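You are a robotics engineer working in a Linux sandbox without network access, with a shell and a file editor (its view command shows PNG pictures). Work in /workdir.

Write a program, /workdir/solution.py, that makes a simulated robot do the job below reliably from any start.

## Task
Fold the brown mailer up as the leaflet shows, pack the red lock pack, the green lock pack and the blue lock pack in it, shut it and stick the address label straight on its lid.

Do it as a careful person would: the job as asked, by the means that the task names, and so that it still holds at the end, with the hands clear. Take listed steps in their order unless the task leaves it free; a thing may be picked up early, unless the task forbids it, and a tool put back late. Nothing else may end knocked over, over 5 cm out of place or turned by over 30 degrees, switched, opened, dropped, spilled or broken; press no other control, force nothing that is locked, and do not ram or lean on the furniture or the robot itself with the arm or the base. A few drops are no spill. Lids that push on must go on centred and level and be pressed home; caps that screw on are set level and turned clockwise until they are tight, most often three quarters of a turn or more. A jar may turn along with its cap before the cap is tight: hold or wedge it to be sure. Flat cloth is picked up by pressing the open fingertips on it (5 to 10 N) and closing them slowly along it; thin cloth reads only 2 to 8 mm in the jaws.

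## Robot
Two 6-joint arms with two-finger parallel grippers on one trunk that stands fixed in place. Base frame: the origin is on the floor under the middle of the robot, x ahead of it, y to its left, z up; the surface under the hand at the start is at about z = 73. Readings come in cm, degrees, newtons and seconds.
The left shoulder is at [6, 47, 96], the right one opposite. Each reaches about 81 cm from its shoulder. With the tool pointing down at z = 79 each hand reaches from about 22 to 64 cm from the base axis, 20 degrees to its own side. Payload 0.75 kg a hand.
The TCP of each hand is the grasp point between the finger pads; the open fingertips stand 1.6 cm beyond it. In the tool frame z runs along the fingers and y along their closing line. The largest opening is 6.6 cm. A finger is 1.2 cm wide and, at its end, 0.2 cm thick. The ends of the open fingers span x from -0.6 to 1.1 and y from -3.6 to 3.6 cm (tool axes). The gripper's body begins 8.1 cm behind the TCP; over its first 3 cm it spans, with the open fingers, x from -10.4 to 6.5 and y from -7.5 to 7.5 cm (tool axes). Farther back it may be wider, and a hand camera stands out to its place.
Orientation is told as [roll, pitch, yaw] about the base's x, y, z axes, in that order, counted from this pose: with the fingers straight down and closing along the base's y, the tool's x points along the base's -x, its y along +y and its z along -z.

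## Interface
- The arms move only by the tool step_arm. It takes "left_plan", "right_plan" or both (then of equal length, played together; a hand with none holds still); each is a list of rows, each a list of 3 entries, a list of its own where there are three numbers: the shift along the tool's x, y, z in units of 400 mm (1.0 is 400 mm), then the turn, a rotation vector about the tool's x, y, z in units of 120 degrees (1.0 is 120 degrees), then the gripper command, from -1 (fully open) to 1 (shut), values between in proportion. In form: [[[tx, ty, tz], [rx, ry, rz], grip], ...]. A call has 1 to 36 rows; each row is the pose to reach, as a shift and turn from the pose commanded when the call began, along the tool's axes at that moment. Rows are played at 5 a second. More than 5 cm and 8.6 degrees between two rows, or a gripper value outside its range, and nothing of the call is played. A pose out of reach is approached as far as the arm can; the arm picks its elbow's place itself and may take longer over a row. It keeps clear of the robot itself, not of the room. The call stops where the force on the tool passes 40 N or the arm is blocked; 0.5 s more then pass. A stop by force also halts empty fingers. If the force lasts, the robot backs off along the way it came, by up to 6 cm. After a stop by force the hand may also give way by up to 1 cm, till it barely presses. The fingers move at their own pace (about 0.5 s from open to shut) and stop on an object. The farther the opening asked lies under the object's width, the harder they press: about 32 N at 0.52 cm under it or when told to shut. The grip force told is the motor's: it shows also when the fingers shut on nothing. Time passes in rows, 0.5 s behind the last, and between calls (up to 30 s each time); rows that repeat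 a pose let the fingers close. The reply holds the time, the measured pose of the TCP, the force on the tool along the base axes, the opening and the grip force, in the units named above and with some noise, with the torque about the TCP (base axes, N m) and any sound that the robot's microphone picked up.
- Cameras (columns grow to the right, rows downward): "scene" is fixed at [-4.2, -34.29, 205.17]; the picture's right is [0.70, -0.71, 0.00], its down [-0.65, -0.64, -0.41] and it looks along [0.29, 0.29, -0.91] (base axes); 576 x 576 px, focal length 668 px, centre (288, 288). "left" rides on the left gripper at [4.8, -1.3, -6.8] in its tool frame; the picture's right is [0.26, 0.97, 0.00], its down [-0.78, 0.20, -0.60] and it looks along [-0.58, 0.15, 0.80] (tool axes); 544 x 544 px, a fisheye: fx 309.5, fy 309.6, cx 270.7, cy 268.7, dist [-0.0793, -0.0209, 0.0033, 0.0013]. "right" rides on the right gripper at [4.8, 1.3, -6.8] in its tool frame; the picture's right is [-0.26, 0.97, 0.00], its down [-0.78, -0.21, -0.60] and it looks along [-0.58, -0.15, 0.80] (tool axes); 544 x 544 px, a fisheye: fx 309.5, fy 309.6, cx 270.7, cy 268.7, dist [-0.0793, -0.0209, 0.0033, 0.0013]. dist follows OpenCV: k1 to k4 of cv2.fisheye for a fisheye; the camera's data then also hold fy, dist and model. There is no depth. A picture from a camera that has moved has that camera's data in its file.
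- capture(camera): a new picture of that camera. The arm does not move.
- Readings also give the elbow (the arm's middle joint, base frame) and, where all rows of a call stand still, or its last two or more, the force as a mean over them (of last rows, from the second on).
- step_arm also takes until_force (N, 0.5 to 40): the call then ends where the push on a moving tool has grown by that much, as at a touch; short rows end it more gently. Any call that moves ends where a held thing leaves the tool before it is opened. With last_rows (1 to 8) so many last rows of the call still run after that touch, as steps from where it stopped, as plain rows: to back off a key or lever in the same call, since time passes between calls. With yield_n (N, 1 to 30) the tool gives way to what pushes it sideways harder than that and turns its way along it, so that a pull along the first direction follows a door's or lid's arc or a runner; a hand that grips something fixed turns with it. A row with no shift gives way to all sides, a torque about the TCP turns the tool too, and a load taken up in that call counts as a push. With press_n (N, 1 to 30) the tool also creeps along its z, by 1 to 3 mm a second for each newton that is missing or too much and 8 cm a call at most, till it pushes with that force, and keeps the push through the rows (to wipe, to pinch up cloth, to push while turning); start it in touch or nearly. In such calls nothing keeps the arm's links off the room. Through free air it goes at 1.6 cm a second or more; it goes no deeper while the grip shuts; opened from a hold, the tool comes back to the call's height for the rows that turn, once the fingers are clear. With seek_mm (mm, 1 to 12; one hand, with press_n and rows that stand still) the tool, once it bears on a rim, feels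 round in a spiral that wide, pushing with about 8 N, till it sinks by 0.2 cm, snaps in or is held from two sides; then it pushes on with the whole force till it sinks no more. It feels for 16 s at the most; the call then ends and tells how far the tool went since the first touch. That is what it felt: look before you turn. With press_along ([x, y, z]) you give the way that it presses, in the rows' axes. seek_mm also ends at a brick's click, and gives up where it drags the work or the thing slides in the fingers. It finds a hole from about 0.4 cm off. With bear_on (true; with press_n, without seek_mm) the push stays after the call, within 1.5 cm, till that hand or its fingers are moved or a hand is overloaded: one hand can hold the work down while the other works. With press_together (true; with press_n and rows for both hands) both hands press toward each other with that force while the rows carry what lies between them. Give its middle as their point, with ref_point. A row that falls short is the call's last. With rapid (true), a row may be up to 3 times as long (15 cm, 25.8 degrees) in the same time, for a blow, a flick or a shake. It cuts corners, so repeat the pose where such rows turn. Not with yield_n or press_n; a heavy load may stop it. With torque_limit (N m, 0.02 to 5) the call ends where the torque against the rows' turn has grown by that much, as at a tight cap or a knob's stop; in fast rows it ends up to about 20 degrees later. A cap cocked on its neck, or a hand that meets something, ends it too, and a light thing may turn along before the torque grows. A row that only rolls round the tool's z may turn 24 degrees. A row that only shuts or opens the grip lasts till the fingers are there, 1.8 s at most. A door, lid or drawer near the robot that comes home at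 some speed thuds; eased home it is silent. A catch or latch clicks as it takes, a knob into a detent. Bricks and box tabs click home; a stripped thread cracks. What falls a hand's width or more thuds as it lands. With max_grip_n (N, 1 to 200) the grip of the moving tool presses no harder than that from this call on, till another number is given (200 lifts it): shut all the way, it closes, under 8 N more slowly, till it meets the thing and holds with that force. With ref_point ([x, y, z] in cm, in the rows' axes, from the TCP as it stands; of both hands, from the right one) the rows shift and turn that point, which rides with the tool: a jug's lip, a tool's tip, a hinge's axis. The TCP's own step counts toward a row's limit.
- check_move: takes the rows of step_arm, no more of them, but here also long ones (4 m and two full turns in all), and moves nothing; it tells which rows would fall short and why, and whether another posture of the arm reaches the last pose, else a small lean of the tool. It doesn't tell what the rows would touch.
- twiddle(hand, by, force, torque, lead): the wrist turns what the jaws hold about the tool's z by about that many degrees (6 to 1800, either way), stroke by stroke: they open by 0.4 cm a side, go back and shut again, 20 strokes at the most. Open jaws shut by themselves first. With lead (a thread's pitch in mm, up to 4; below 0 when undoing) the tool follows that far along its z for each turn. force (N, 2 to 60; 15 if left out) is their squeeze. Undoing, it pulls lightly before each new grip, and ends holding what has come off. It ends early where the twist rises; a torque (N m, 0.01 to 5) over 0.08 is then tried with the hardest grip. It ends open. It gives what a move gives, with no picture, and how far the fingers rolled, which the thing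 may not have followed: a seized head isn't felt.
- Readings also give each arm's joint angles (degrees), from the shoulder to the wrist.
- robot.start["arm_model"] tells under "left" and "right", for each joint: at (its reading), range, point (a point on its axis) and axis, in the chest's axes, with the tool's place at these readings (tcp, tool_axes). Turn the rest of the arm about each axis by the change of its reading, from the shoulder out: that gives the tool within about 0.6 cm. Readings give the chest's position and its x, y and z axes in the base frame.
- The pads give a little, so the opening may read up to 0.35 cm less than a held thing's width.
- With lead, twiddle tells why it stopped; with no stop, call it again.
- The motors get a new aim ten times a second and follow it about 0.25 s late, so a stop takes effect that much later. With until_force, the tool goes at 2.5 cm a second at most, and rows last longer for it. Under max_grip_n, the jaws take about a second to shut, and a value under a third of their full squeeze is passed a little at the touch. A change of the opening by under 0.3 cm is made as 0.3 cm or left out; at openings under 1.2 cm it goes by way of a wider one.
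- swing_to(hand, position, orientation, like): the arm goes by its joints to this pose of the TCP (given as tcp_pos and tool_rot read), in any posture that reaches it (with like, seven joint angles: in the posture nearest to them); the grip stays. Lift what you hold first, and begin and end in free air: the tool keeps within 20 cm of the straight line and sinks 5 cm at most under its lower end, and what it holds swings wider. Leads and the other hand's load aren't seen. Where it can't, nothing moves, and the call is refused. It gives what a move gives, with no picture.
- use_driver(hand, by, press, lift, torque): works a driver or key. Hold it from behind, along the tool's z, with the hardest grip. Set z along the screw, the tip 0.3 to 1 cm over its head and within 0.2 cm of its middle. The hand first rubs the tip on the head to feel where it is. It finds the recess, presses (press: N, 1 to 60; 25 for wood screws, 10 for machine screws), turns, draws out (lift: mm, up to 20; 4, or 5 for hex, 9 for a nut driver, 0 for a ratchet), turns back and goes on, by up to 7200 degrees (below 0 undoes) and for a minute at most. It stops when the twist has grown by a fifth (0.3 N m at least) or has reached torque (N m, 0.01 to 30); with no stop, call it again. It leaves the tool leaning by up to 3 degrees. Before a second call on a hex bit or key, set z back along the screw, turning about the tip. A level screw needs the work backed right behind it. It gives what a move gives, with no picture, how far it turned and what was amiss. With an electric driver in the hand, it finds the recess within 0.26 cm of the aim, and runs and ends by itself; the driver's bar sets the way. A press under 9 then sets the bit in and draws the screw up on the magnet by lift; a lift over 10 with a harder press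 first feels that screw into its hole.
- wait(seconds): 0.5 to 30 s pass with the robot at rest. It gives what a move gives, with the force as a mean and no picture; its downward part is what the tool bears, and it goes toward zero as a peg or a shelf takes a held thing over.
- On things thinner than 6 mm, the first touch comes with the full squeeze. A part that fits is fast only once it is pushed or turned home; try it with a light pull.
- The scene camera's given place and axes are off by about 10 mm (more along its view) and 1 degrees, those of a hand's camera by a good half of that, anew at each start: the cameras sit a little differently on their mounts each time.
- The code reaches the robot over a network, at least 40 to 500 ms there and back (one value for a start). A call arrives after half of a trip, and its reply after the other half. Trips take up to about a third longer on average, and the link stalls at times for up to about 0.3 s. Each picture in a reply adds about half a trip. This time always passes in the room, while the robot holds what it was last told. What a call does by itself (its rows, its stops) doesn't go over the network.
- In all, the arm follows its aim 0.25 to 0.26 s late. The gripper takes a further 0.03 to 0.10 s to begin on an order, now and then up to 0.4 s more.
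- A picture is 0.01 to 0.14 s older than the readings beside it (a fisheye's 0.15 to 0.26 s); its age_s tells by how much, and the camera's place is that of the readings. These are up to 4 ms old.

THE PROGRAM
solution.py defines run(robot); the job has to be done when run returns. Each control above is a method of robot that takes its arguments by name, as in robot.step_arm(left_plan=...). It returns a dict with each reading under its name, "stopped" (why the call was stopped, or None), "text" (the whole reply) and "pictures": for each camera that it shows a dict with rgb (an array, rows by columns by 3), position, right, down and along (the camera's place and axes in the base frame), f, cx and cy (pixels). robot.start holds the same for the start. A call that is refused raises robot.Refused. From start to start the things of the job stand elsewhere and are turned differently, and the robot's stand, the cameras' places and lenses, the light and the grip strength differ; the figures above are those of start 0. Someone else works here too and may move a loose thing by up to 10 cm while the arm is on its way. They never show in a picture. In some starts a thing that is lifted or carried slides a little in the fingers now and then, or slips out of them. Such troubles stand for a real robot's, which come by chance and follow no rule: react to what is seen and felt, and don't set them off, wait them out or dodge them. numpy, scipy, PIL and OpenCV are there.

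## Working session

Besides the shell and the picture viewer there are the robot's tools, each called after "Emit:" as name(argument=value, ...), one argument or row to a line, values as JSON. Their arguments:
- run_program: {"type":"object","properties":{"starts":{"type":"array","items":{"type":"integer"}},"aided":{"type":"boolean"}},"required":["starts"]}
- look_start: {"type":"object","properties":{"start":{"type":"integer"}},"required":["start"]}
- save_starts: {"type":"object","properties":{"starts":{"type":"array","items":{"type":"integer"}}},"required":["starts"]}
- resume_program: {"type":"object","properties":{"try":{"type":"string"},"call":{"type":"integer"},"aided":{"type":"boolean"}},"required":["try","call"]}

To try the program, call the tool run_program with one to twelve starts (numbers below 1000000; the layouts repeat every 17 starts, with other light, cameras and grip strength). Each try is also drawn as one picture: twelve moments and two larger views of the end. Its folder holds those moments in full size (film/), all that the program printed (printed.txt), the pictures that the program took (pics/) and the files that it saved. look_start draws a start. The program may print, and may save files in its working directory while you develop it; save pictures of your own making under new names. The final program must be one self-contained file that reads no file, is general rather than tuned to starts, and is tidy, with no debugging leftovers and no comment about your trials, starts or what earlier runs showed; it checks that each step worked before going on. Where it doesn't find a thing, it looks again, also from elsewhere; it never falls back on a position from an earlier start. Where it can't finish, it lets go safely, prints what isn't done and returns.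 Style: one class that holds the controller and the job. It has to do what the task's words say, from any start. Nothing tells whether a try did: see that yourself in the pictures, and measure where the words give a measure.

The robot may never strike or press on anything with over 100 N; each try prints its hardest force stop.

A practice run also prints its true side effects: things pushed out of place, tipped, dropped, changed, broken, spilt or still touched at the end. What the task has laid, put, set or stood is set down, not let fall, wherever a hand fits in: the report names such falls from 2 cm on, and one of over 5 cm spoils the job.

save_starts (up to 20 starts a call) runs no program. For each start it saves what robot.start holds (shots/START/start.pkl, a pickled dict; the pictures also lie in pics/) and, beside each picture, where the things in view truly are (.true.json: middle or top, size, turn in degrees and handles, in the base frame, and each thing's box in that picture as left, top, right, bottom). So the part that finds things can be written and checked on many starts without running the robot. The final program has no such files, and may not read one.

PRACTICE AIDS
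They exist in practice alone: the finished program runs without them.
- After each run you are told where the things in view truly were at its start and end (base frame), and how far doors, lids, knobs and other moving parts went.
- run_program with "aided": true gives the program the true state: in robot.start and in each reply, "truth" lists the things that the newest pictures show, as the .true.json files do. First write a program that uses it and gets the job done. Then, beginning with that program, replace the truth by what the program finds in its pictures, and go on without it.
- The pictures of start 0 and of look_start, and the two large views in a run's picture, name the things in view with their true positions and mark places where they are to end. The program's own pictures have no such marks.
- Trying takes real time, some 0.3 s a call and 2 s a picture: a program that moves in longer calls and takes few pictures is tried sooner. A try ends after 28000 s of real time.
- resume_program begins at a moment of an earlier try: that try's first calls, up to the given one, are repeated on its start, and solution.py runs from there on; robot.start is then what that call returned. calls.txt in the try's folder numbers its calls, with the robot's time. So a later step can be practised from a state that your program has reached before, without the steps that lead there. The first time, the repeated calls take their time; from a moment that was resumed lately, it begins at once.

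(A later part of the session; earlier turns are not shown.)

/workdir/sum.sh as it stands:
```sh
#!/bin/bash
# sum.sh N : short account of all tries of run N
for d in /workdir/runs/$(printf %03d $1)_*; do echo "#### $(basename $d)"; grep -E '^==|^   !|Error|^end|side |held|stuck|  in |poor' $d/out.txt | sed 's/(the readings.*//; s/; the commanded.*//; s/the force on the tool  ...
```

```bash
cd /workdir && ./sum.sh 99 | cut -c1-170 | grep -v '  in \|held\|stuck' 
```

```text
#### 099_start35
survey@20 clear_table@78 raise_lid@105 fold_front@148 t=347.1 14:42
   !174 [408.6] stopped in row 5 (left hand):  at 42 N 
   !176 [413.5] stopped in row 8 (left hand):  at 40 N 
fold_back@188 open_sides@241 fold_left_ears@260 t=637.0 14:51
   !281 [687.6] heard: click, click
   side left clicks 2 [0.87 0.64 0.66]
fold_left_side@289 fold_right_ears@307 t=747.5 14:54
   side right clicks 0 [0.66 0.81 0.52]
   side right clicks 0 [0.64 0.82 0.85]
   side right clicks 0 [0.66 0.86 0.86]
   side right clicks 0 [0.64 0.84 0.86]
FailedError the right side could not be rolled in
end @441 t=1004.7
#### 099_start40
survey@22 clear_table@70 raise_lid@96 fold_front@140 fold_back@176 open_sides@218 fold_left_ears@237 t=521.5 14:48
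   !258 [566.1] heard: click, click
   side left clicks 2 [0.87 0.7  0.67]
fold_left_side@266 fold_right_ears@284 t=619.1 14:51
   !300 [651.8] heard: click, click
   side right clicks 2 [0.88 0.76 0.53]
fold_right_side@310 t=667.1 14:53
pack@359 crease_lid@395 shut@434 t=894.3 14:58
stick_label@483 t=975.2 15:00
end @486 t=975.2
#### 099_start41
survey@22 clear_table@87 raise_lid@112 fold_front@155 t=350.9 14:41
   !179 [409.6] stopped in row 6 (left hand):  at 46 N 
   !181 [414.0] stopped in row 8 (left hand):  at 40 N 
fold_back@193 open_sides@236 fold_left_ears@255 t=601.3 14:50
   !275 [650.2] heard: click, click
   side left clicks 2 [0.9  0.61 0.58]
fold_left_side@283 fold_right_ears@302 t=710.0 14:53
   !318 [746.1] heard: click, click
   side right clicks 2 [0.83 0.71 0.52]
fold_right_side@328 t=763.8 14:54
pack@388 crease_lid@423 shut@462 t=1048.9 15:01
stick_label@514 t=1146.0 15:04
end @517 t=1146.0
#### 099_start44
survey@20 clear_table@62 raise_lid@102 fold_front@190 t=426.4 14:44
   !213 [477.7] stopped in row 4 (left hand):  at 40 N 
fold_back@226 open_sides@279 fold_left_ears@298 t=676.3 14:52
   !317 [718.9] heard: click, click
   side left clicks 2 [0.86 0.62 0.59]
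fold_left_side@325 fold_right_ears@345 t=770.5 14:55
   side right clicks 0 [0.67 0.83 0.51]
   side right clicks 0 [0.69 0.81 0.89]
   side right clicks 0 [0.67 0.79 0.86]
   side right clicks 0 [0.69 0.81 0.86]
FailedError the right side could not be rolled in
end @479 t=987.8
#### 099_start45
survey@20 clear_table@61 raise_lid@86 fold_front@129 t=324.0 14:40
   !154 [387.9] stopped in row 5 (left hand):  at 40 N 
fold_back@166 open_sides@208 fold_left_ears@227 t=588.8 14:50
   !252 [649.4] heard: click, click
   side left clicks 2 [0.88 0.62 0.61]
fold_left_side@260 t=666.1 14:52
   !268 [684.3] right hand out of reach, row 17 (row 17: the arm would meet the robot's body; short by 0.3 cm and 0.0 degrees)
   !270 [686.6] right hand out of reach, row 1 (row 1: the arm would meet the robot's body; short by 1.2 cm and 1.0 degrees)
fold_right_ears@294 t=742.7 14:54
   !310 [780.6] heard: click, click
   side right clicks 2 [0.88 0.81 0.6 ]
fold_right_side@320 t=800.0 14:56
pack@372 crease_lid@408 shut@446 t=1078.8 15:02
stick_label@499 t=1183.0 15:05
end @502 t=1183.0
#### 099_start47
survey@20 clear_table@71 raise_lid@95 fold_front@149 fold_back@184 open_sides@232 fold_left_ears@251 t=562.4 14:49
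   !270 [604.6] heard: click, click
   side left clicks 2 [0.86 0.65 0.56]
fold_left_side@278 fold_right_ears@296 t=656.5 14:52
   !311 [687.0] heard: click, click
   side right clicks 2 [0.9  0.8  0.57]
fold_right_side@321 t=702.1 14:54
pack@384 crease_lid@420 shut@459 t=958.5 14:59
stick_label@509 t=1038.2 15:01
end @512 t=1038.2
#### 099_start49
survey@20 clear_table@80 raise_lid@104 fold_front@160 fold_back@194 open_sides@224 fold_left_ears@243 t=575.1 14:49
   !262 [621.2] heard: click, click
   side left clicks 2 [0.89 0.57 0.57]
fold_left_side@270 fold_right_ears@288 t=676.7 14:52
   !303 [709.9] heard: click, click
   side right clicks 2 [0.87 0.78 0.63]
fold_right_side@313 t=726.7 14:53
pack@365 crease_lid@400 shut@439 t=965.8 14:59
stick_label@491 t=1054.8 15:01
end @494 t=1054.8
#### 099_start55
survey@20 clear_table@74 raise_lid@99 fold_front@153 fold_back@188 open_sides@225 fold_left_ears@244 t=563.6 14:49
   !263 [608.9] heard: click, click
   side left clicks 2 [0.89 0.66 0.66]
fold_left_side@271 fold_right_ears@291 t=664.6 14:52
   !306 [698.0] heard: click, click
   side right clicks 2 [0.82 0.74 0.51]
fold_right_side@316 t=714.4 14:54
pack@367 crease_lid@402 shut@440 t=940.2 14:59
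stick_label@490 t=1028.1 15:01
end @493 t=1028.1
#### 099_start59
survey@20 clear_table@61 raise_lid@86 fold_front@129 fold_back@163 open_sides@205 fold_left_ears@224 t=502.4 14:47
   !245 [548.1] heard: click, click
   side left clicks 2 [0.87 0.69 0.63]
fold_left_side@253 fold_right_ears@272 t=601.5 14:51
   !288 [633.8] heard: click, click
   side right clicks 2 [0.92 0.79 0.52]
fold_right_side@298 t=649.4 14:52
pack@351 crease_lid@387 t=807.5 14:56
FailedError the lid does not stay shut
end @451 t=938.0
#### 099_start63
survey@20 clear_table@75 raise_lid@100 fold_front@143 t=321.0 14:41
   !167 [377.9] stopped in row 4 (left hand):  at 40 N 
   !169 [382.0] stopped in row 8 (left hand):  at 40 N 
fold_back@181 t=419.4 14:44
open_sides@236 fold_left_ears@255 t=594.8 14:50
   !274 [641.4] heard: click, click
   side left clicks 2 [0.89 0.64 0.57]
fold_left_side@282 fold_right_ears@300 t=698.0 14:53
   !315 [732.2] heard: click, click
   side right clicks 2 [0.91 0.8  0.53]
fold_right_side@325 t=749.3 14:54
pack@378 crease_lid@414 shut@453 t=986.7 15:00
stick_label@505 t=1079.5 15:02
end @508 t=1079.5
#### 099_start65
survey@22 clear_table@68 raise_lid@93 fold_front@147 fold_back@180 open_sides@217 fold_left_ears@236 t=593.7 14:50
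   !255 [641.5] heard: click, click
   side left clicks 2 [0.87 0.7  0.65]
fold_left_side@263 fold_right_ears@281 t=699.0 14:53
   !296 [734.0] heard: click, click
   side right clicks 2 [0.85 0.76 0.57]
fold_right_side@306 t=751.6 14:54
pack@355 crease_lid@390 shut@427 t=1007.8 15:00
stick_label@477 t=1101.7 15:02
end @480 t=1101.7
#### 099_start67
survey@20 clear_table@73 raise_lid@97 fold_front@140 fold_back@173 open_sides@214 fold_left_ears@233 t=623.2 14:50
   !252 [675.0] heard: click, click
   side left clicks 2 [0.91 0.66 0.66]
fold_left_side@260 fold_right_ears@278 t=739.2 14:53
   !293 [777.4] heard: click, click
   side right clicks 2 [0.91 0.78 0.59]
fold_right_side@303 t=798.1 14:55
FailedError the green pack was not found
end @354 t=908.7
```

```bash
cd /workdir; cp -r src tmp/src_099; wc -l src/*; cat src/50_fold.py
```

```text
   140 src/00_head.py
   245 src/10_motion.py
   341 src/20_vision.py
   137 src/25_things.py
   114 src/30_hands.py
   190 src/40_packs.py
   286 src/50_fold.py
   154 src/60_shut.py
   131 src/70_label.py
   243 src/80_job.py
  1981 total

    # ------------------------------------------------------------------ folding

    def spot(self, name, point, **angles):
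        """Where in the box frame a point of a panel of the flat blank is, with some creases at other angles."""
        return carry(self.panel_poses(frame(), {**self.fold, **angles})[NAMES.index(name)], point)

    def catch_edge(self, hand, place, edge, length, squeeze, pitch=0, spin=0, gap=0.6):
        """Close one fingertip against a free edge while the other presses on the card; whether it grips.

        In the frame of this place the flap points toward the hand's own side.
        """
        def at(roll, height, press=0.0, push=0.0):
            point = [edge[0], edge[1] + gap - OPEN / 2, height + 0.55 * abs(sin(pitch))]
            return self.tip(hand, point, [roll, pitch, spin], OPEN, place=place, force=[0, -push, -press])

        self.go(**{hand: [at(0, 5), at(0, 1.4)]})
        self.move(**{hand: [at(0, CARD), at(0, CARD, 10)]}, pace=0.7, touching=True)
        card = self.tip_at(hand, cos(spin))[2]
        self.move(**{hand: at(5, CARD, 10)}, touching=True)
        roll = np.clip(np.degrees((card - self.tip_at(hand, -cos(spin))[2] - 0.06) / (OPEN + 0.2)), -1, 4)
        self.move(**{hand: at(roll, CARD / 2, 16, 3)}, touching=True)
        self.play([{hand: (self.sent[hand], length - 1.8)}], max_grip_n=squeeze)
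        say('   catch',squeeze,self.now[hand+'_width'],self.now[hand+'_grasp_force'],round(roll,1))
        return self.now[hand + '_width'] > length - 1.3

    def roll_up(self, hand, place, edge, length, most, **grasp):
        """Catch a flap's edge, roll it up as far as the arm reaches and let it go."""
        caught = self.catch_edge(hand, place, edge, length, **grasp)
        start, width, force = self.aimed(hand), self.width[hand], self.force[hand]
        pivot = carry(place, [edge[0], SIDE[hand] * (edge[1] - length - 0.2), CARD / 2])

        def at(angle):
            rotation = turn(SIDE[hand] * angle * place[:3, 0])
            return frame(rotation, pivot - rotation @ pivot) @ start

        angle = caught * next((angle for angle in range(most, 20, -3) if self.strain(hand, at(angle)) < 0.3), 20)
        if caught:
            steps = (1, 2, 3.5, 6, *np.linspace(10, angle, angle // 4))
            self.move(**{hand: [(at(step), width, force) for step in steps]}, touching=True, rest=4)
            caught = self.now[hand + '_width'] > width + 0.4
        say('   roll',angle,caught,self.now[hand + '_width'])
        self.move(**{hand: [(at(angle), OPEN, share * force) for share in (0.3, 0)]}, touching=True, max_grip_n=200)
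        self.move(**{hand: [self.shifted(hand, 3 * UP), (frame(None, 7 * UP) @ start, OPEN, np.zeros(3))]}, touching=True)
        return angle * caught

    def fork(self, angle, point, width=OPEN):
        """The left hand's waypoint with its lower fingertip on a point of the lid, the back wall being at this angle."""
        spin = np.interp(angle + self.fold['lid'], [0, 36, 150], [0, 40, 93])
        return self.tip('left', self.spot('lid', point, back=angle), [58, 0, spin], width, finger=-1)

    def open_flap(self, hand, name, least, yaw, *catch, squeeze=7, **grasp):
        """Roll a flap up by its edge till it stays open far enough for a finger; after a slip the grip is changed."""
        slips = 0
        for _ in range(10):
            if self.fold[name] > least:
                return
            angle = self.roll_up(hand, self.box @ frame(turn([0, 0, yaw])), *catch, squeeze=squeeze + (0, 1, -1, 2)[slips % 4], **grasp)
            slips += not angle
            self.fold[name] = max(self.fold[name], 0.5 * (self.fold[name] + angle - 13))
            self.park(hand)
            self.look({name: 8, 'back': 4})
        raise Failed(f'the {name} flap could not be lifted off the table')

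    def swing_back_wall(self, peak):
        """Push the back wall up to an angle with a finger behind the lid."""
        rest = self.fold['back']
        if rest < 15:
            x = 19.3
            self.go(left=[self.fork(0, [x, 16.5, z]) for z in (5, 0.7)])
            way = [self.fork(angle, [x, y, 0.45]) for angle, y in ((0, 14.5), (0, 9.0), (3, 8.4), (8, 7.6), (16, 7))]
        else:
            x = 18.2
            self.go(left=[self.fork(rest, [x, 17, z]) for z in (2, -2.0)])
            way = [self.fork(rest, [x, 8.5, -2.0])]
        way += [self.fork(angle, [x, 7, 0]) for angle in (*np.arange(max(30, rest + 5), peak, 8), peak)]
        self.move(left=way, pace=1.2, touching=True)

    def leave_lid(self, start, rest):
        """Let the back wall swing back to its rest and draw the fingers out sideways."""
        way = [self.fork(angle, [18.5, 7, 0]) for angle in np.arange(start, rest - 15, -8)]
        self.move(left=way + [self.fork(rest - 15, [18.5, 18, 0])], pace=2.0, touching=True)
        self.fold['back'] = rest

    def bear_down(self, wall, press=0.0):
        """The left hand's waypoint that holds the back wall at this angle and pushes along the pinched lid."""
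        slope = np.interp(wall, [92, 128, 150, 156, 166], [92, 74, 88, 92, 101])
        along = self.box[:3, :3] @ [cos(slope), 0, sin(slope)]
        return self.lid_pinch(wall, slope - wall, 0.3)[0], 0.0, -press * along

    def lid_pinch(self, wall, lid, width):
        """The left hand's waypoint with its far pad flat on the back of the lid."""
        place = self.box @ frame(turn([0, 90 - wall - lid, 0]), self.spot('back', [12.2, 0, CARD / 2], back=wall))
        return self.tip('left', [CARD / 2 + 0.1, 7, 6], [54, 0, 90], width, -1, place)

    def set_back_wall(self, peak):
        """Overbend the back wall by pressing the lid down on it, edge on, and give the crease time to set."""
        def reached():
            return min(range(100, 180), key=lambda wall: apart(self.bear_down(wall)[0], self.tool('left'))[0])

        self.swing_back_wall(88)
        self.move(left=[self.lid_pinch(92, 0, width) for width in (5, 0.3)], pace=1.0, touching=True)
        self.grip('left', 0)
        self.where('left'); self.peek('left')
        self.move(left=[self.bear_down(wall, (wall - 98) / 4) for wall in range(98, 140, 8)], pace=0.4, touching=True)
        self.move(left=self.bear_down(148, 12), pace=0.4, touching=True)
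        press = 16
        for force in np.linspace(30, 37, 16):
            done = self.move(left=self.bear_down(min(reached() + 4, peak + 3), press), pace=0.4, touching=True, rest=2)
            say('   bear',round(press,1),reached(),self.now['left_contact_force'])
            if reached() >= peak:
                break
            press = min(29, press + np.clip(0.6 * (force - np.linalg.norm(self.now['left_contact_force'])), -3, 3) if done else press - 3)
        self.now = self.robot.wait(seconds=14)
        self.peek('left')
        self.move(left=[(self.lid_pinch(wall, 95 - wall, 0.3)[0], 0.0, np.zeros(3)) for wall in (154, 145)], pace=1.0, touching=True)
        self.move(left=[self.lid_pinch(118, -26, 2.5), self.lid_pinch(100, -30, 5)], pace=1.5, touching=True)
        self.fold.update({'back': 94, 'lid': -27, 'left back ear': -35, 'right back ear': -35})
        self.move(left=[self.fork(self.fold['back'], [18.5, y, -2]) for y in (7, 18)], pace=2.0, touching=True)

    def front_hook(self, angle, reach, drop=0.0, width=2.0):
        """The right hand's waypoint with its near fingertip behind the front wall."""
        point = [3.2, 5.9 + reach * cos(angle), CARD / 2 + reach * sin(angle) - drop]
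        lean = np.interp(angle, [20, 60, 150], [2, 14, 8])
        return self.tip('right', point, [lean, 17, 0], width, -1, self.box @ frame(turn([0, 0, -90])))

    def sweep_front_wall(self, peak=146):
        """Hook the front wall's edge, push it over and give the crease time to set."""
        def hook(angles):
            return [self.front_hook(angle, 5.0, width=3.0) for angle in angles]

        rest = self.fold['front']
        if rest < 45:
            drop = min(1.3, 6.3 * sin(rest) - 0.6)
            self.go(right=[self.front_hook(rest, 7.0, down, OPEN) for down in (-4, drop + 0.7 * sin(rest))])
            self.play([{'right': (self.sent['right'], 3.0)}], max_grip_n=4)
            width = self.now['right_width']
            way = [self.front_hook(angle, 7.1 - (OPEN - width) / 2, drop - 0.6 * max(0, sin(angle) - sin(rest)), width)
                   for angle in np.arange(rest + 2, 58, 5)]
            self.move(right=[(pose, 3.0, force) for pose, _, force in way], pace=0.8, touching=True)
            self.where('right',-1); self.peek('right')
        else:
            self.go(right=[self.front_hook(rest - 20, 6.0, down, 5) for down in (-5, 0)])
        self.move(right=hook(np.linspace(72, peak - 6, 8)), pace=1.0, touching=True, max_grip_n=200)
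        aim = peak
        for _ in range(5):
            self.move(right=hook([aim]), pace=1.0, touching=True)
            x, _, z = self.tip_at('right', -1)
            short = peak - np.degrees(np.arctan2(z - CARD / 2, -x - 5.9))
            say('   front',round(aim),round(short,1),self.now['right_contact_force'])
            if short < 1.5:
                break
            aim = min(peak + 18, aim + short)
        self.now = self.robot.wait(seconds=18)
        self.peek('right')
        self.move(right=hook(np.linspace(aim, 70, 7)) + [self.front_hook(70, 5, -6, 3.0)], pace=1.5, touching=True)
        self.fold.update({'front': 0.6 * peak, 'left front ear': -15, 'right front ear': -15})

    def ear_push(self, hand, wall, angle, lift=0.0):
        """The waypoint with the shut fingertips on the outside of an ear.

        The left ears are pushed low, to spare the walls, which nothing holds up yet.
        """
        name, back, low = f'{hand} {wall} ear', wall == 'back', hand == 'left'
        ahead = np.interp(angle, [-45, 0, 15, 70, 130], [0, 12, 14, -16, -20] if back else [-6, -12, -12, -6, -4])
        leans = [44, 46, 48] if low else [46, 30, 18] if back else [18, 18, 18]
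        lean, height, reach = (np.interp(angle, [15, 80, 130], values)
                               for values in (leans, [7.4, 8.6, 8.2] if low else [8, 9.6, 9.8], [13.5, 13.1, 13.0]))
        upright = np.interp(angle, [-10, 15, 80], [self.fold[wall], 97, 94]) if low else 90
        point = self.spot(name, [height if back else -height, SIDE[hand] * reach, -0.3], **{wall: upright, name: max(angle, -40)})
        point[0] += np.sign(point[0]) * max(0, -40 - angle) / 10
        return self.tip(hand, point * [1, SIDE[hand], 1] + lift * np.array([0, sin(lean), cos(lean)]), [lean, ahead, 0])

    def sweep_ear(self, hand, wall, peak):
        """Push an ear in, past its place."""
        name = f'{hand} {wall} ear'
        start = self.fold[name] - 25
        self.move(**{hand: [self.ear_push(hand, wall, start, lift) for lift in (8, 0)]})
        self.move(**{hand: [self.ear_push(hand, wall, angle) for angle in np.linspace(start + 16, peak, 13)]},
                  pace=1.2, touching=True, rest=8)
        self.peek(OTHER[hand],hand)
        self.move(**{hand: [self.ear_push(hand, wall, angle, lift) for angle, lift in ((100, 0), (70, 0.5), (60, 8))]},
                  touching=True)
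        self.fold[name] = 0.56 * peak

    def side_touch(self, hand, y, z, lean, width, finger):
        """The waypoint with a fingertip here in the cross-section of this hand's side wall."""
        return self.tip(hand, [-0.8, y, z], [lean, np.interp(lean, [0, 25], [-14, -8]), 0], width, finger)

    def straddle(self, height, width, press=0):
        """The right hand's waypoint with one finger on the base and the other outside the front wall."""
        return self.tip('right', [-2.3, 5, height], [19, 3, -90], width, 1, force=-press * UP)

    def wall_pinch(self, height, width, place=None, press=0):
        """The left hand's waypoint astride the finished left wall."""
        return self.tip('left', [-2, 9, height], [0, -15, 0], width, place=place, force=-press * UP)

    def grasp_box(self):
        """Take hold of the finished left wall."""
        for _ in range(3):
            self.go(left=[self.wall_pinch(height, 4.5) for height in (11, 7.5)])
            if self.move(left=self.wall_pinch(1.6, 4.5), pace=1.5):
                self.move(left=self.wall_pinch(1.6, 0), touching=True, rest=3)
                if 0.5 < self.now['left_width'] < 1.3:
                    return
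            self.move(left=[self.shifted('left', z * UP, 4.5) for z in (0.1, 10)], touching=True)
            self.park()
            self.look()
        raise Failed('the box could not be taken hold of')

    def shift_box(self, goal):
        """Slide the box to a place by its left wall, which stays in the hand."""
        self.move(left=[self.wall_pinch(1.6, 0, between(self.box, goal, share), 3) for share in (0, 0.5, 1)],
                  pace=1.5, touching=True, rest=1)
        self.box = goal

    def put_box(self, goal):
        """Slide the box to a place and let go of its wall."""
        self.shift_box(goal)
        self.move(left=[self.wall_pinch(height, 3) for height in (1.6, 1.6, 1.6, 10)], touching=True)
        self.park()
        self.look({'lid': 5})

    def right_side_place(self):
        """A place for the box where the right hand gets at its side, within reach and clear of the feeder."""
        def cost(place):
            poses = [place @ touch for touch in touches]
            cramped = max(self.strain('right', pose) for pose in poses) + self.strain('left', place @ hold)
            near = max(0, 2.0 - min(self.feeder_gap(pose) for pose in poses[:2]))
            return 5 * cramped + 3 * near + abs(heading(place)) / 12 + abs(place[0, 3] - 37) / 6 + abs(place[1, 3] - 6) / 8

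        touches = [inverse(self.box) @ self.side_touch('right', *point)[0] for point in (
            (24.6, 1, 52, OPEN, -1), (20, 1, 52, OPEN, -1), (5.6, 6.7, -10, 0.4, 1), (8.5, 1.2, 0, 0.9, 1), (9, 8.3, 30, OPEN, -1))]
        hold = inverse(self.box) @ self.wall_pinch(1.6, 0)[0]
        return min((on_table(x, y, yaw) for x in (33, 36, 39) for y in range(2, 14, 2) for yaw in (0, 12)), key=cost)

    def roll_side(self, hand):
        """Raise a side wall, fold its inner half over the ears and pinch it flat against them; whether it lies flat."""
        def follow(points, pace=1.0):
            done = self.move(**{hand: [self.side_touch(hand, *point) for point in points]}, pace=pace, touching=True, rest=1)
            self.where(hand,points[-1][-1],np.round(points[-1][:2],1))
            return done

        self.clicks = 0
        if self.fold[f'{hand} outer'] < 25:
            self.go(**{hand: [self.side_touch(hand, 24.6, z, 52, OPEN, -1) for z in (6, 0.75)]})
            arc = [(9.33 + 8.15 * cos(angle), CARD / 2 + 8.15 * sin(angle), np.interp(angle, [10, 90], [52, 30]), OPEN, -1)
                   for angle in (12, 24, 38, 52, 66, 80, 93)]
            follow([(17.6, 0.6, 52, OPEN, -1)] + arc + [(y, z, 30, OPEN, -1) for y, z in ((8.0, 7.7), (7.4, 7.2), (6.9, 6.7))])
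            self.peek(hand)
            follow([(6.7, 6.7, 25, 0.4, -1)], 0.4)
            follow([(5.8, 6.7, -6, 0.4, 1)])
            follow([(5.7, 6.7, -12, 2.5, 1), (5.6, 6.7, -11, OPEN, 1)], 0.3)
            follow([(5.4, 5.6, 10, OPEN, 1)], 0.8)
        else:
            arc = [(9.33 + 5.4 * cos(angle), CARD / 2 + 5.4 * sin(angle), np.interp(angle, [40, 86], [52, 25]), OPEN, -1)
                   for angle in np.linspace(self.fold[f'{hand} outer'] - 18, 86, 5)]
            self.go(**{hand: [self.side_touch(hand, arc[0][0] + off, arc[0][1] + off, *arc[0][2:]) for off in (5, 0)]})
            follow(arc + [(9.7, 5.4, 16, 4.6, -1)])
        follow([(5.3, 4.8, 3, 4.6, 1)], 0.8)
        self.peek(hand)
        if hand == 'left':
            self.move(right=self.straddle(CARD, 4.3, 14), touching=True, rest=1)
        down, pinch = [(5.9, 3.6, 0, 3.7, 1), (6.9, 2.2, 0, 2.8, 1), (7.3, 1.3, 0, 2.6, 1)], [(8.95, 1.6, 0, 0, 0)]
        if (follow(down, 0.6) or follow(down[1:], 0.6)) and self.tip_at(hand)[2] < 2.6 and not follow(pinch, 0.15):
            follow(pinch, 0.15)
        flat = 0.6 < self.now[hand + '_width'] < 1.15
        self.peek(hand)
        if not flat:
            self.move(**{hand: [self.side_touch(hand, y, z, lean, OPEN, 1)
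                                for y, z, lean in ((5.4, 5.6, 10), (6, 7, 15), (10, 11, 30), (12, 15, 30))]}, pace=1.2, touching=True)
        return flat

    def latch(self, hand):
        """Stroke down the pinched side wall, with a light grip that grows, till both its tabs have clicked into the base."""
        def at(height, width, press=0):
            return *self.side_touch(hand, 9, height, 0, width, 0)[:2], -press * UP

        for squeeze in (7, 10, 13, 16, 16):
            if self.clicks > 1:
                break
            self.move(**{hand: [at(height, 1.7) for height in (1.6, 1.6, 1.6, 3)]}, pace=1.0, touching=True)
            self.move(**{hand: at(3, 0)}, touching=True, rest=5, max_grip_n=squeeze)
            self.move(**{hand: [at(2.5, 0, 8), at(0.9, 0, 8)]}, pace=0.4, touching=True, rest=1)
            self.where(hand,0,f'latch {squeeze}'); self.peek(hand)
        self.move(**{hand: [at(height, 3.5) for height in (1.2, 1.2, 1.2, 10)]}, touching=True, max_grip_n=200)
```

```bash
cd /workdir; cat src/80_job.py
```

```text
    # ------------------------------------------------------------------ the job, step by step

    def survey(self):
        self.calibrate()
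        self.find_packs()
        self.find_label()
        self.leftmost = max(pack[1, 3] for pack in self.packs.values())
        self.line = min(1.0, self.leftmost - 19.5)

    def clear_table(self):
        """Put the packs where the blank and the hands won't meet them, and lay the blank square."""
        goal = on_table(27.7, self.line, 0)
        parts = ([(-6, 23), (6, 23)], [(-12.2, 14.5), (21, 14)], [(21, 8.2), (28, 7.8), (29.4, 5.8)])
        swept = [np.concatenate([carry(between(self.box, goal, share), [[x, s * y, 0] for x, y in part for s in (1, -1)])
                                 for share in (0, 0.5, 1)]) for part in parts]
        for zones, later in ((swept, self.work_zones()), (self.work_zones(), [])):
            self.make_room(zones, later)
            self.park()
            self.look()
            self.bring(27.7)

    def raise_lid(self):
        """Crease the back wall, so that the lid stands off the table."""
        for _ in range(4):
            self.bring(27.7)
            self.open_flap('left', 'left wing', 12.5, 0, (19.9, 13.6), 5.4, 44, pitch=-22)
            self.clamp('right')
            self.swing_back_wall(95)
            self.peek('left')
            self.leave_lid(95, 52)
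            self.unhold('right')
            self.park()
            self.look({'back': 60, 'left wing': 8, 'lid': 4})
            if self.fold['back'] > 27:
                return
        raise Failed('the lid could not be raised')

    def fold_front(self):
        for _ in range(4):
            self.bring(37.5)
            self.open_flap('right', 'front', 11, -90, (3.2, 12.2), 6.3, 40, squeeze=8, pitch=12, gap=0.4)
            self.hold('left', (3.5, 3.6), (26, 5, -78), 15)
            self.sweep_front_wall()
            self.unhold('left', (0, 4, 10))
            self.park()
            self.look({'front': 90, 'back': 5, 'left front ear': 35, 'right front ear': 35})
            if self.fold['front'] > 78:
                return
        raise Failed('the front wall does not stay up')

    def fold_back(self):
        for peak, least in ((166, 87), (169, 86), (172, 84), (172, 80)):
            self.bring(31, 1.0)
            self.clamp('right')
            self.set_back_wall(peak)
            self.unhold('right')
            self.park()
            self.look({'back': 70, 'lid': 30, 'left back ear': 35, 'right back ear': 35, 'left wing': 8, 'front': 5})
            if self.fold['back'] > least:
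                return
        raise Failed('the back wall does not stay up')

    def open_side(self, hand):
        self.open_flap(hand, f'{hand} inner', 12.5, 0, (-0.8, 22.55), 6.25, 44, pitch=-6, spin=180, gap=0.45)

    def open_sides(self):
        self.bring(37.5, 1.5)
        for hand in SIDE:
            self.open_side(hand)

    def fold_left_ears(self):
        for peak in (150, 158, 164, 164):
            walls = [wall for wall in ('back', 'front') if self.fold[f'left {wall} ear'] < 68]
            if not walls:
                return
            self.clamp('right', (-1.2, 14.0), 4.8)
            for wall in walls:
                self.sweep_ear('left', wall, peak)
            self.unhold('right', (0, 0, 12))
            self.park()
            self.look({'left front ear': 140, 'left back ear': 140, 'front': 5, 'back': 5, 'lid': 5, 'left inner': 4})
        raise Failed('the left ears do not stay in')

    def fold_left_side(self):
        for _ in range(4):
            self.fold_left_ears()
            if self.fold['left inner'] < 10:
                self.open_side('left')
            self.go(right=[self.straddle(height, 6.2) for height in (12, 1.5)])
            self.move(right=[self.straddle(CARD, *step) for step in ((6.2, 0), (6.2, 14), (3.5, 14))],
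                      pace=0.5, touching=True, rest=3)
            self.look({'lid': 5, 'left inner': 4})
            if self.roll_side('left'):
                self.latch('left')
            self.move(right=self.straddle(CARD, 6.2), touching=True)
            self.unhold('right', (0, 0, 12))
            self.park()
            if self.side_holds('left'):
                return
        raise Failed('the left side could not be rolled in')

    def side_holds(self, side):
        """See whether a side that was rolled in has stayed so, has sprung back or was missed."""
        def state(*angles):
            return {**self.fold, **{f'{side} {part}': angle for part, angle in
                                    zip(('outer', 'top', 'inner', 'front ear', 'back ear'), (*angles, 87, 87))}}

        views = self.free_views()
        states = [{**state(90, 81, 98), 'front': 90, 'back': 89}, state(50, 35, 65), self.fold]
        fits = [self.track(views, self.box, fold, {'lid': 5})[3]['good'].mean() for fold in states]
        say('   side',side,'clicks',self.clicks,np.round(fits,2))
        fits[0] += 0.06 if self.clicks else -0.12
        best = int(np.argmax(fits))
        self.fold = states[best]
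        loose = {'lid': 5, 'right inner': 5, 'right front ear': 5, 'right back ear': 5} if side == 'left' else {'lid': 5}
        if best:
            loose.update({f'{side} outer': 45, f'{side} top': 35, f'{side} inner': 30, 'back': 5})
        if best == 2:
            loose.update({f'{side} front ear': 30, f'{side} back ear': 30})
        self.look(loose, views)
        return best == 0

    def fold_right_ears(self):
        self.grasp_box()
        self.shift_box(self.right_side_place())
        self.look({'lid': 5, 'right inner': 5, 'right front ear': 25, 'right back ear': 25})
        for _ in range(3):
            walls = [wall for wall in ('front', 'back') if self.fold[f'right {wall} ear'] < 60]
            if not walls:
                return
            for wall in walls:
                self.sweep_ear('right', wall, 152)
            self.park('right')
            self.look({'right front ear': 140, 'right back ear': 140, 'lid': 5, 'right inner': 4})
        raise Failed('the right ears do not stay in')

    def fold_right_side(self):
        for _ in range(4):
            if self.fold['right inner'] < 10:
                self.open_side('right')
            if self.roll_side('right'):
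                self.latch('right')
            self.park('right')
            if self.side_holds('right'):
                self.put_box(on_table(32, self.line, 0))
                return
        raise Failed('the right side could not be rolled in')

    def pack(self):
        for colour, point in zip(COLOURS, ([0.7, -2.5, CARD], [0.7, 3.15, CARD], [0.7, 0.3, CARD + PACK[2]])):
            self.pack_in(colour, point)
        self.park()
        self.look({'lid': 5})

    def square_box(self):
        """Bring the open box back in front of the robot if it has strayed."""
        if not self.near(on_table(32, self.line, 0), 2.0, 8):
            self.grasp_box()
            self.put_box(on_table(32, self.line, 0))

    def crease_lid(self):
        """Fold the tuck flap and both wings forward, one hand holding the lid for the other."""
        self.square_box()
        self.take_lid()
        self.crease_tuck()
        self.fold_wing('right')
        self.move(left=[self.lid_touch('left', 0, y, 0, width, 0) for y, width in ((6.5, 0), (6.5, 5), (6.5, 5), (17, 5))], touching=True)
        self.fold_wing('left')
        hands = SIDE
        for _ in range(3):
            self.move(**{hand: self.leave_wing(hand) for hand in hands}, pace=1.2, touching=True)
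            self.fold['lid'] = -10
            self.park()
            self.look({'lid': 30, 'tuck': 45, 'left wing': 40, 'right wing': 40})
            hands = [hand for hand in SIDE if self.fold[f'{hand} wing'] < 72] or ['left'] * int(self.fold['tuck'] < 42)
            if not hands:
                return
            for hand in hands:
                self.fold_wing(hand)
            if hands == ['left'] and self.fold['tuck'] < 42:
                self.crease_tuck()
        raise Failed('the flaps of the lid do not stay folded')

    def shut(self):
        for _ in range(8):
            if self.fold['lid'] < 38:
                self.lower_lid()
                self.park()
                self.look({'lid': 45, 'tuck': 25})
                continue
            home = self.tuck_in()
            self.park()
            self.look({'lid': 55})
            if home and self.fold['lid'] > 72:
                self.fold['lid'] = 91
                return
            self.fold['tuck'] = 55
            self.look({'lid': 8, 'tuck': 40})
        raise Failed('the lid does not stay shut')

    def stick_label(self):
        self.slide_shut_box(on_table(39.5, self.line, 0))
        self.park()
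        self.look()
        for _ in range(3):
            self.peel_label()
            grip = self.held_label()
            if grip is not None:
                self.lay_label(grip)
                self.press_label()
                return
            self.find_label()
        raise Failed('the label could not be peeled off')

    def steps(self):
        """The steps, under what they achieve."""
        return {'folding the mailer': [self.survey, self.clear_table, self.raise_lid, self.fold_front, self.fold_back,
                                       self.open_sides, self.fold_left_ears, self.fold_left_side, self.fold_right_ears,
                                       self.fold_right_side],
                'packing it': [self.pack], 'shutting it': [self.crease_lid, self.shut], 'labelling it': [self.stick_label]}

    def withdraw(self):
        """Set down a pack that is still held, let go and take the hands clear."""
        if self.now['left_width'] > PACK[1] - 0.6 and self.now['left_grasp_force'] > 10:
            self.move(left=self.shifted('left', (TABLE + 2.2 - self.tool('left')[2, 3]) * UP), touching=True, until_force=15)
        self.restart(SIDE)
        self.move(**{hand: [self.shifted(hand, z * UP, OPEN) for z in (0, 0, 0, 8)] for hand in SIDE}, touching=True, max_grip_n=200)
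        self.park()

    def run(self):
        """Do the steps in their order; where one cannot be done, let go and tell what is left."""
        undone = self.steps()
        try:
            for name, steps in self.steps().items():
                for step in steps:
                    step()
                del undone[name]
        except (Failed, self.robot.Refused) as error:
            print(f'Stopped, as {error}. Not done: {", ".join(undone)}.')
            self.withdraw()
        else:
            print('The mailer is folded, packed, shut and labelled.')
```

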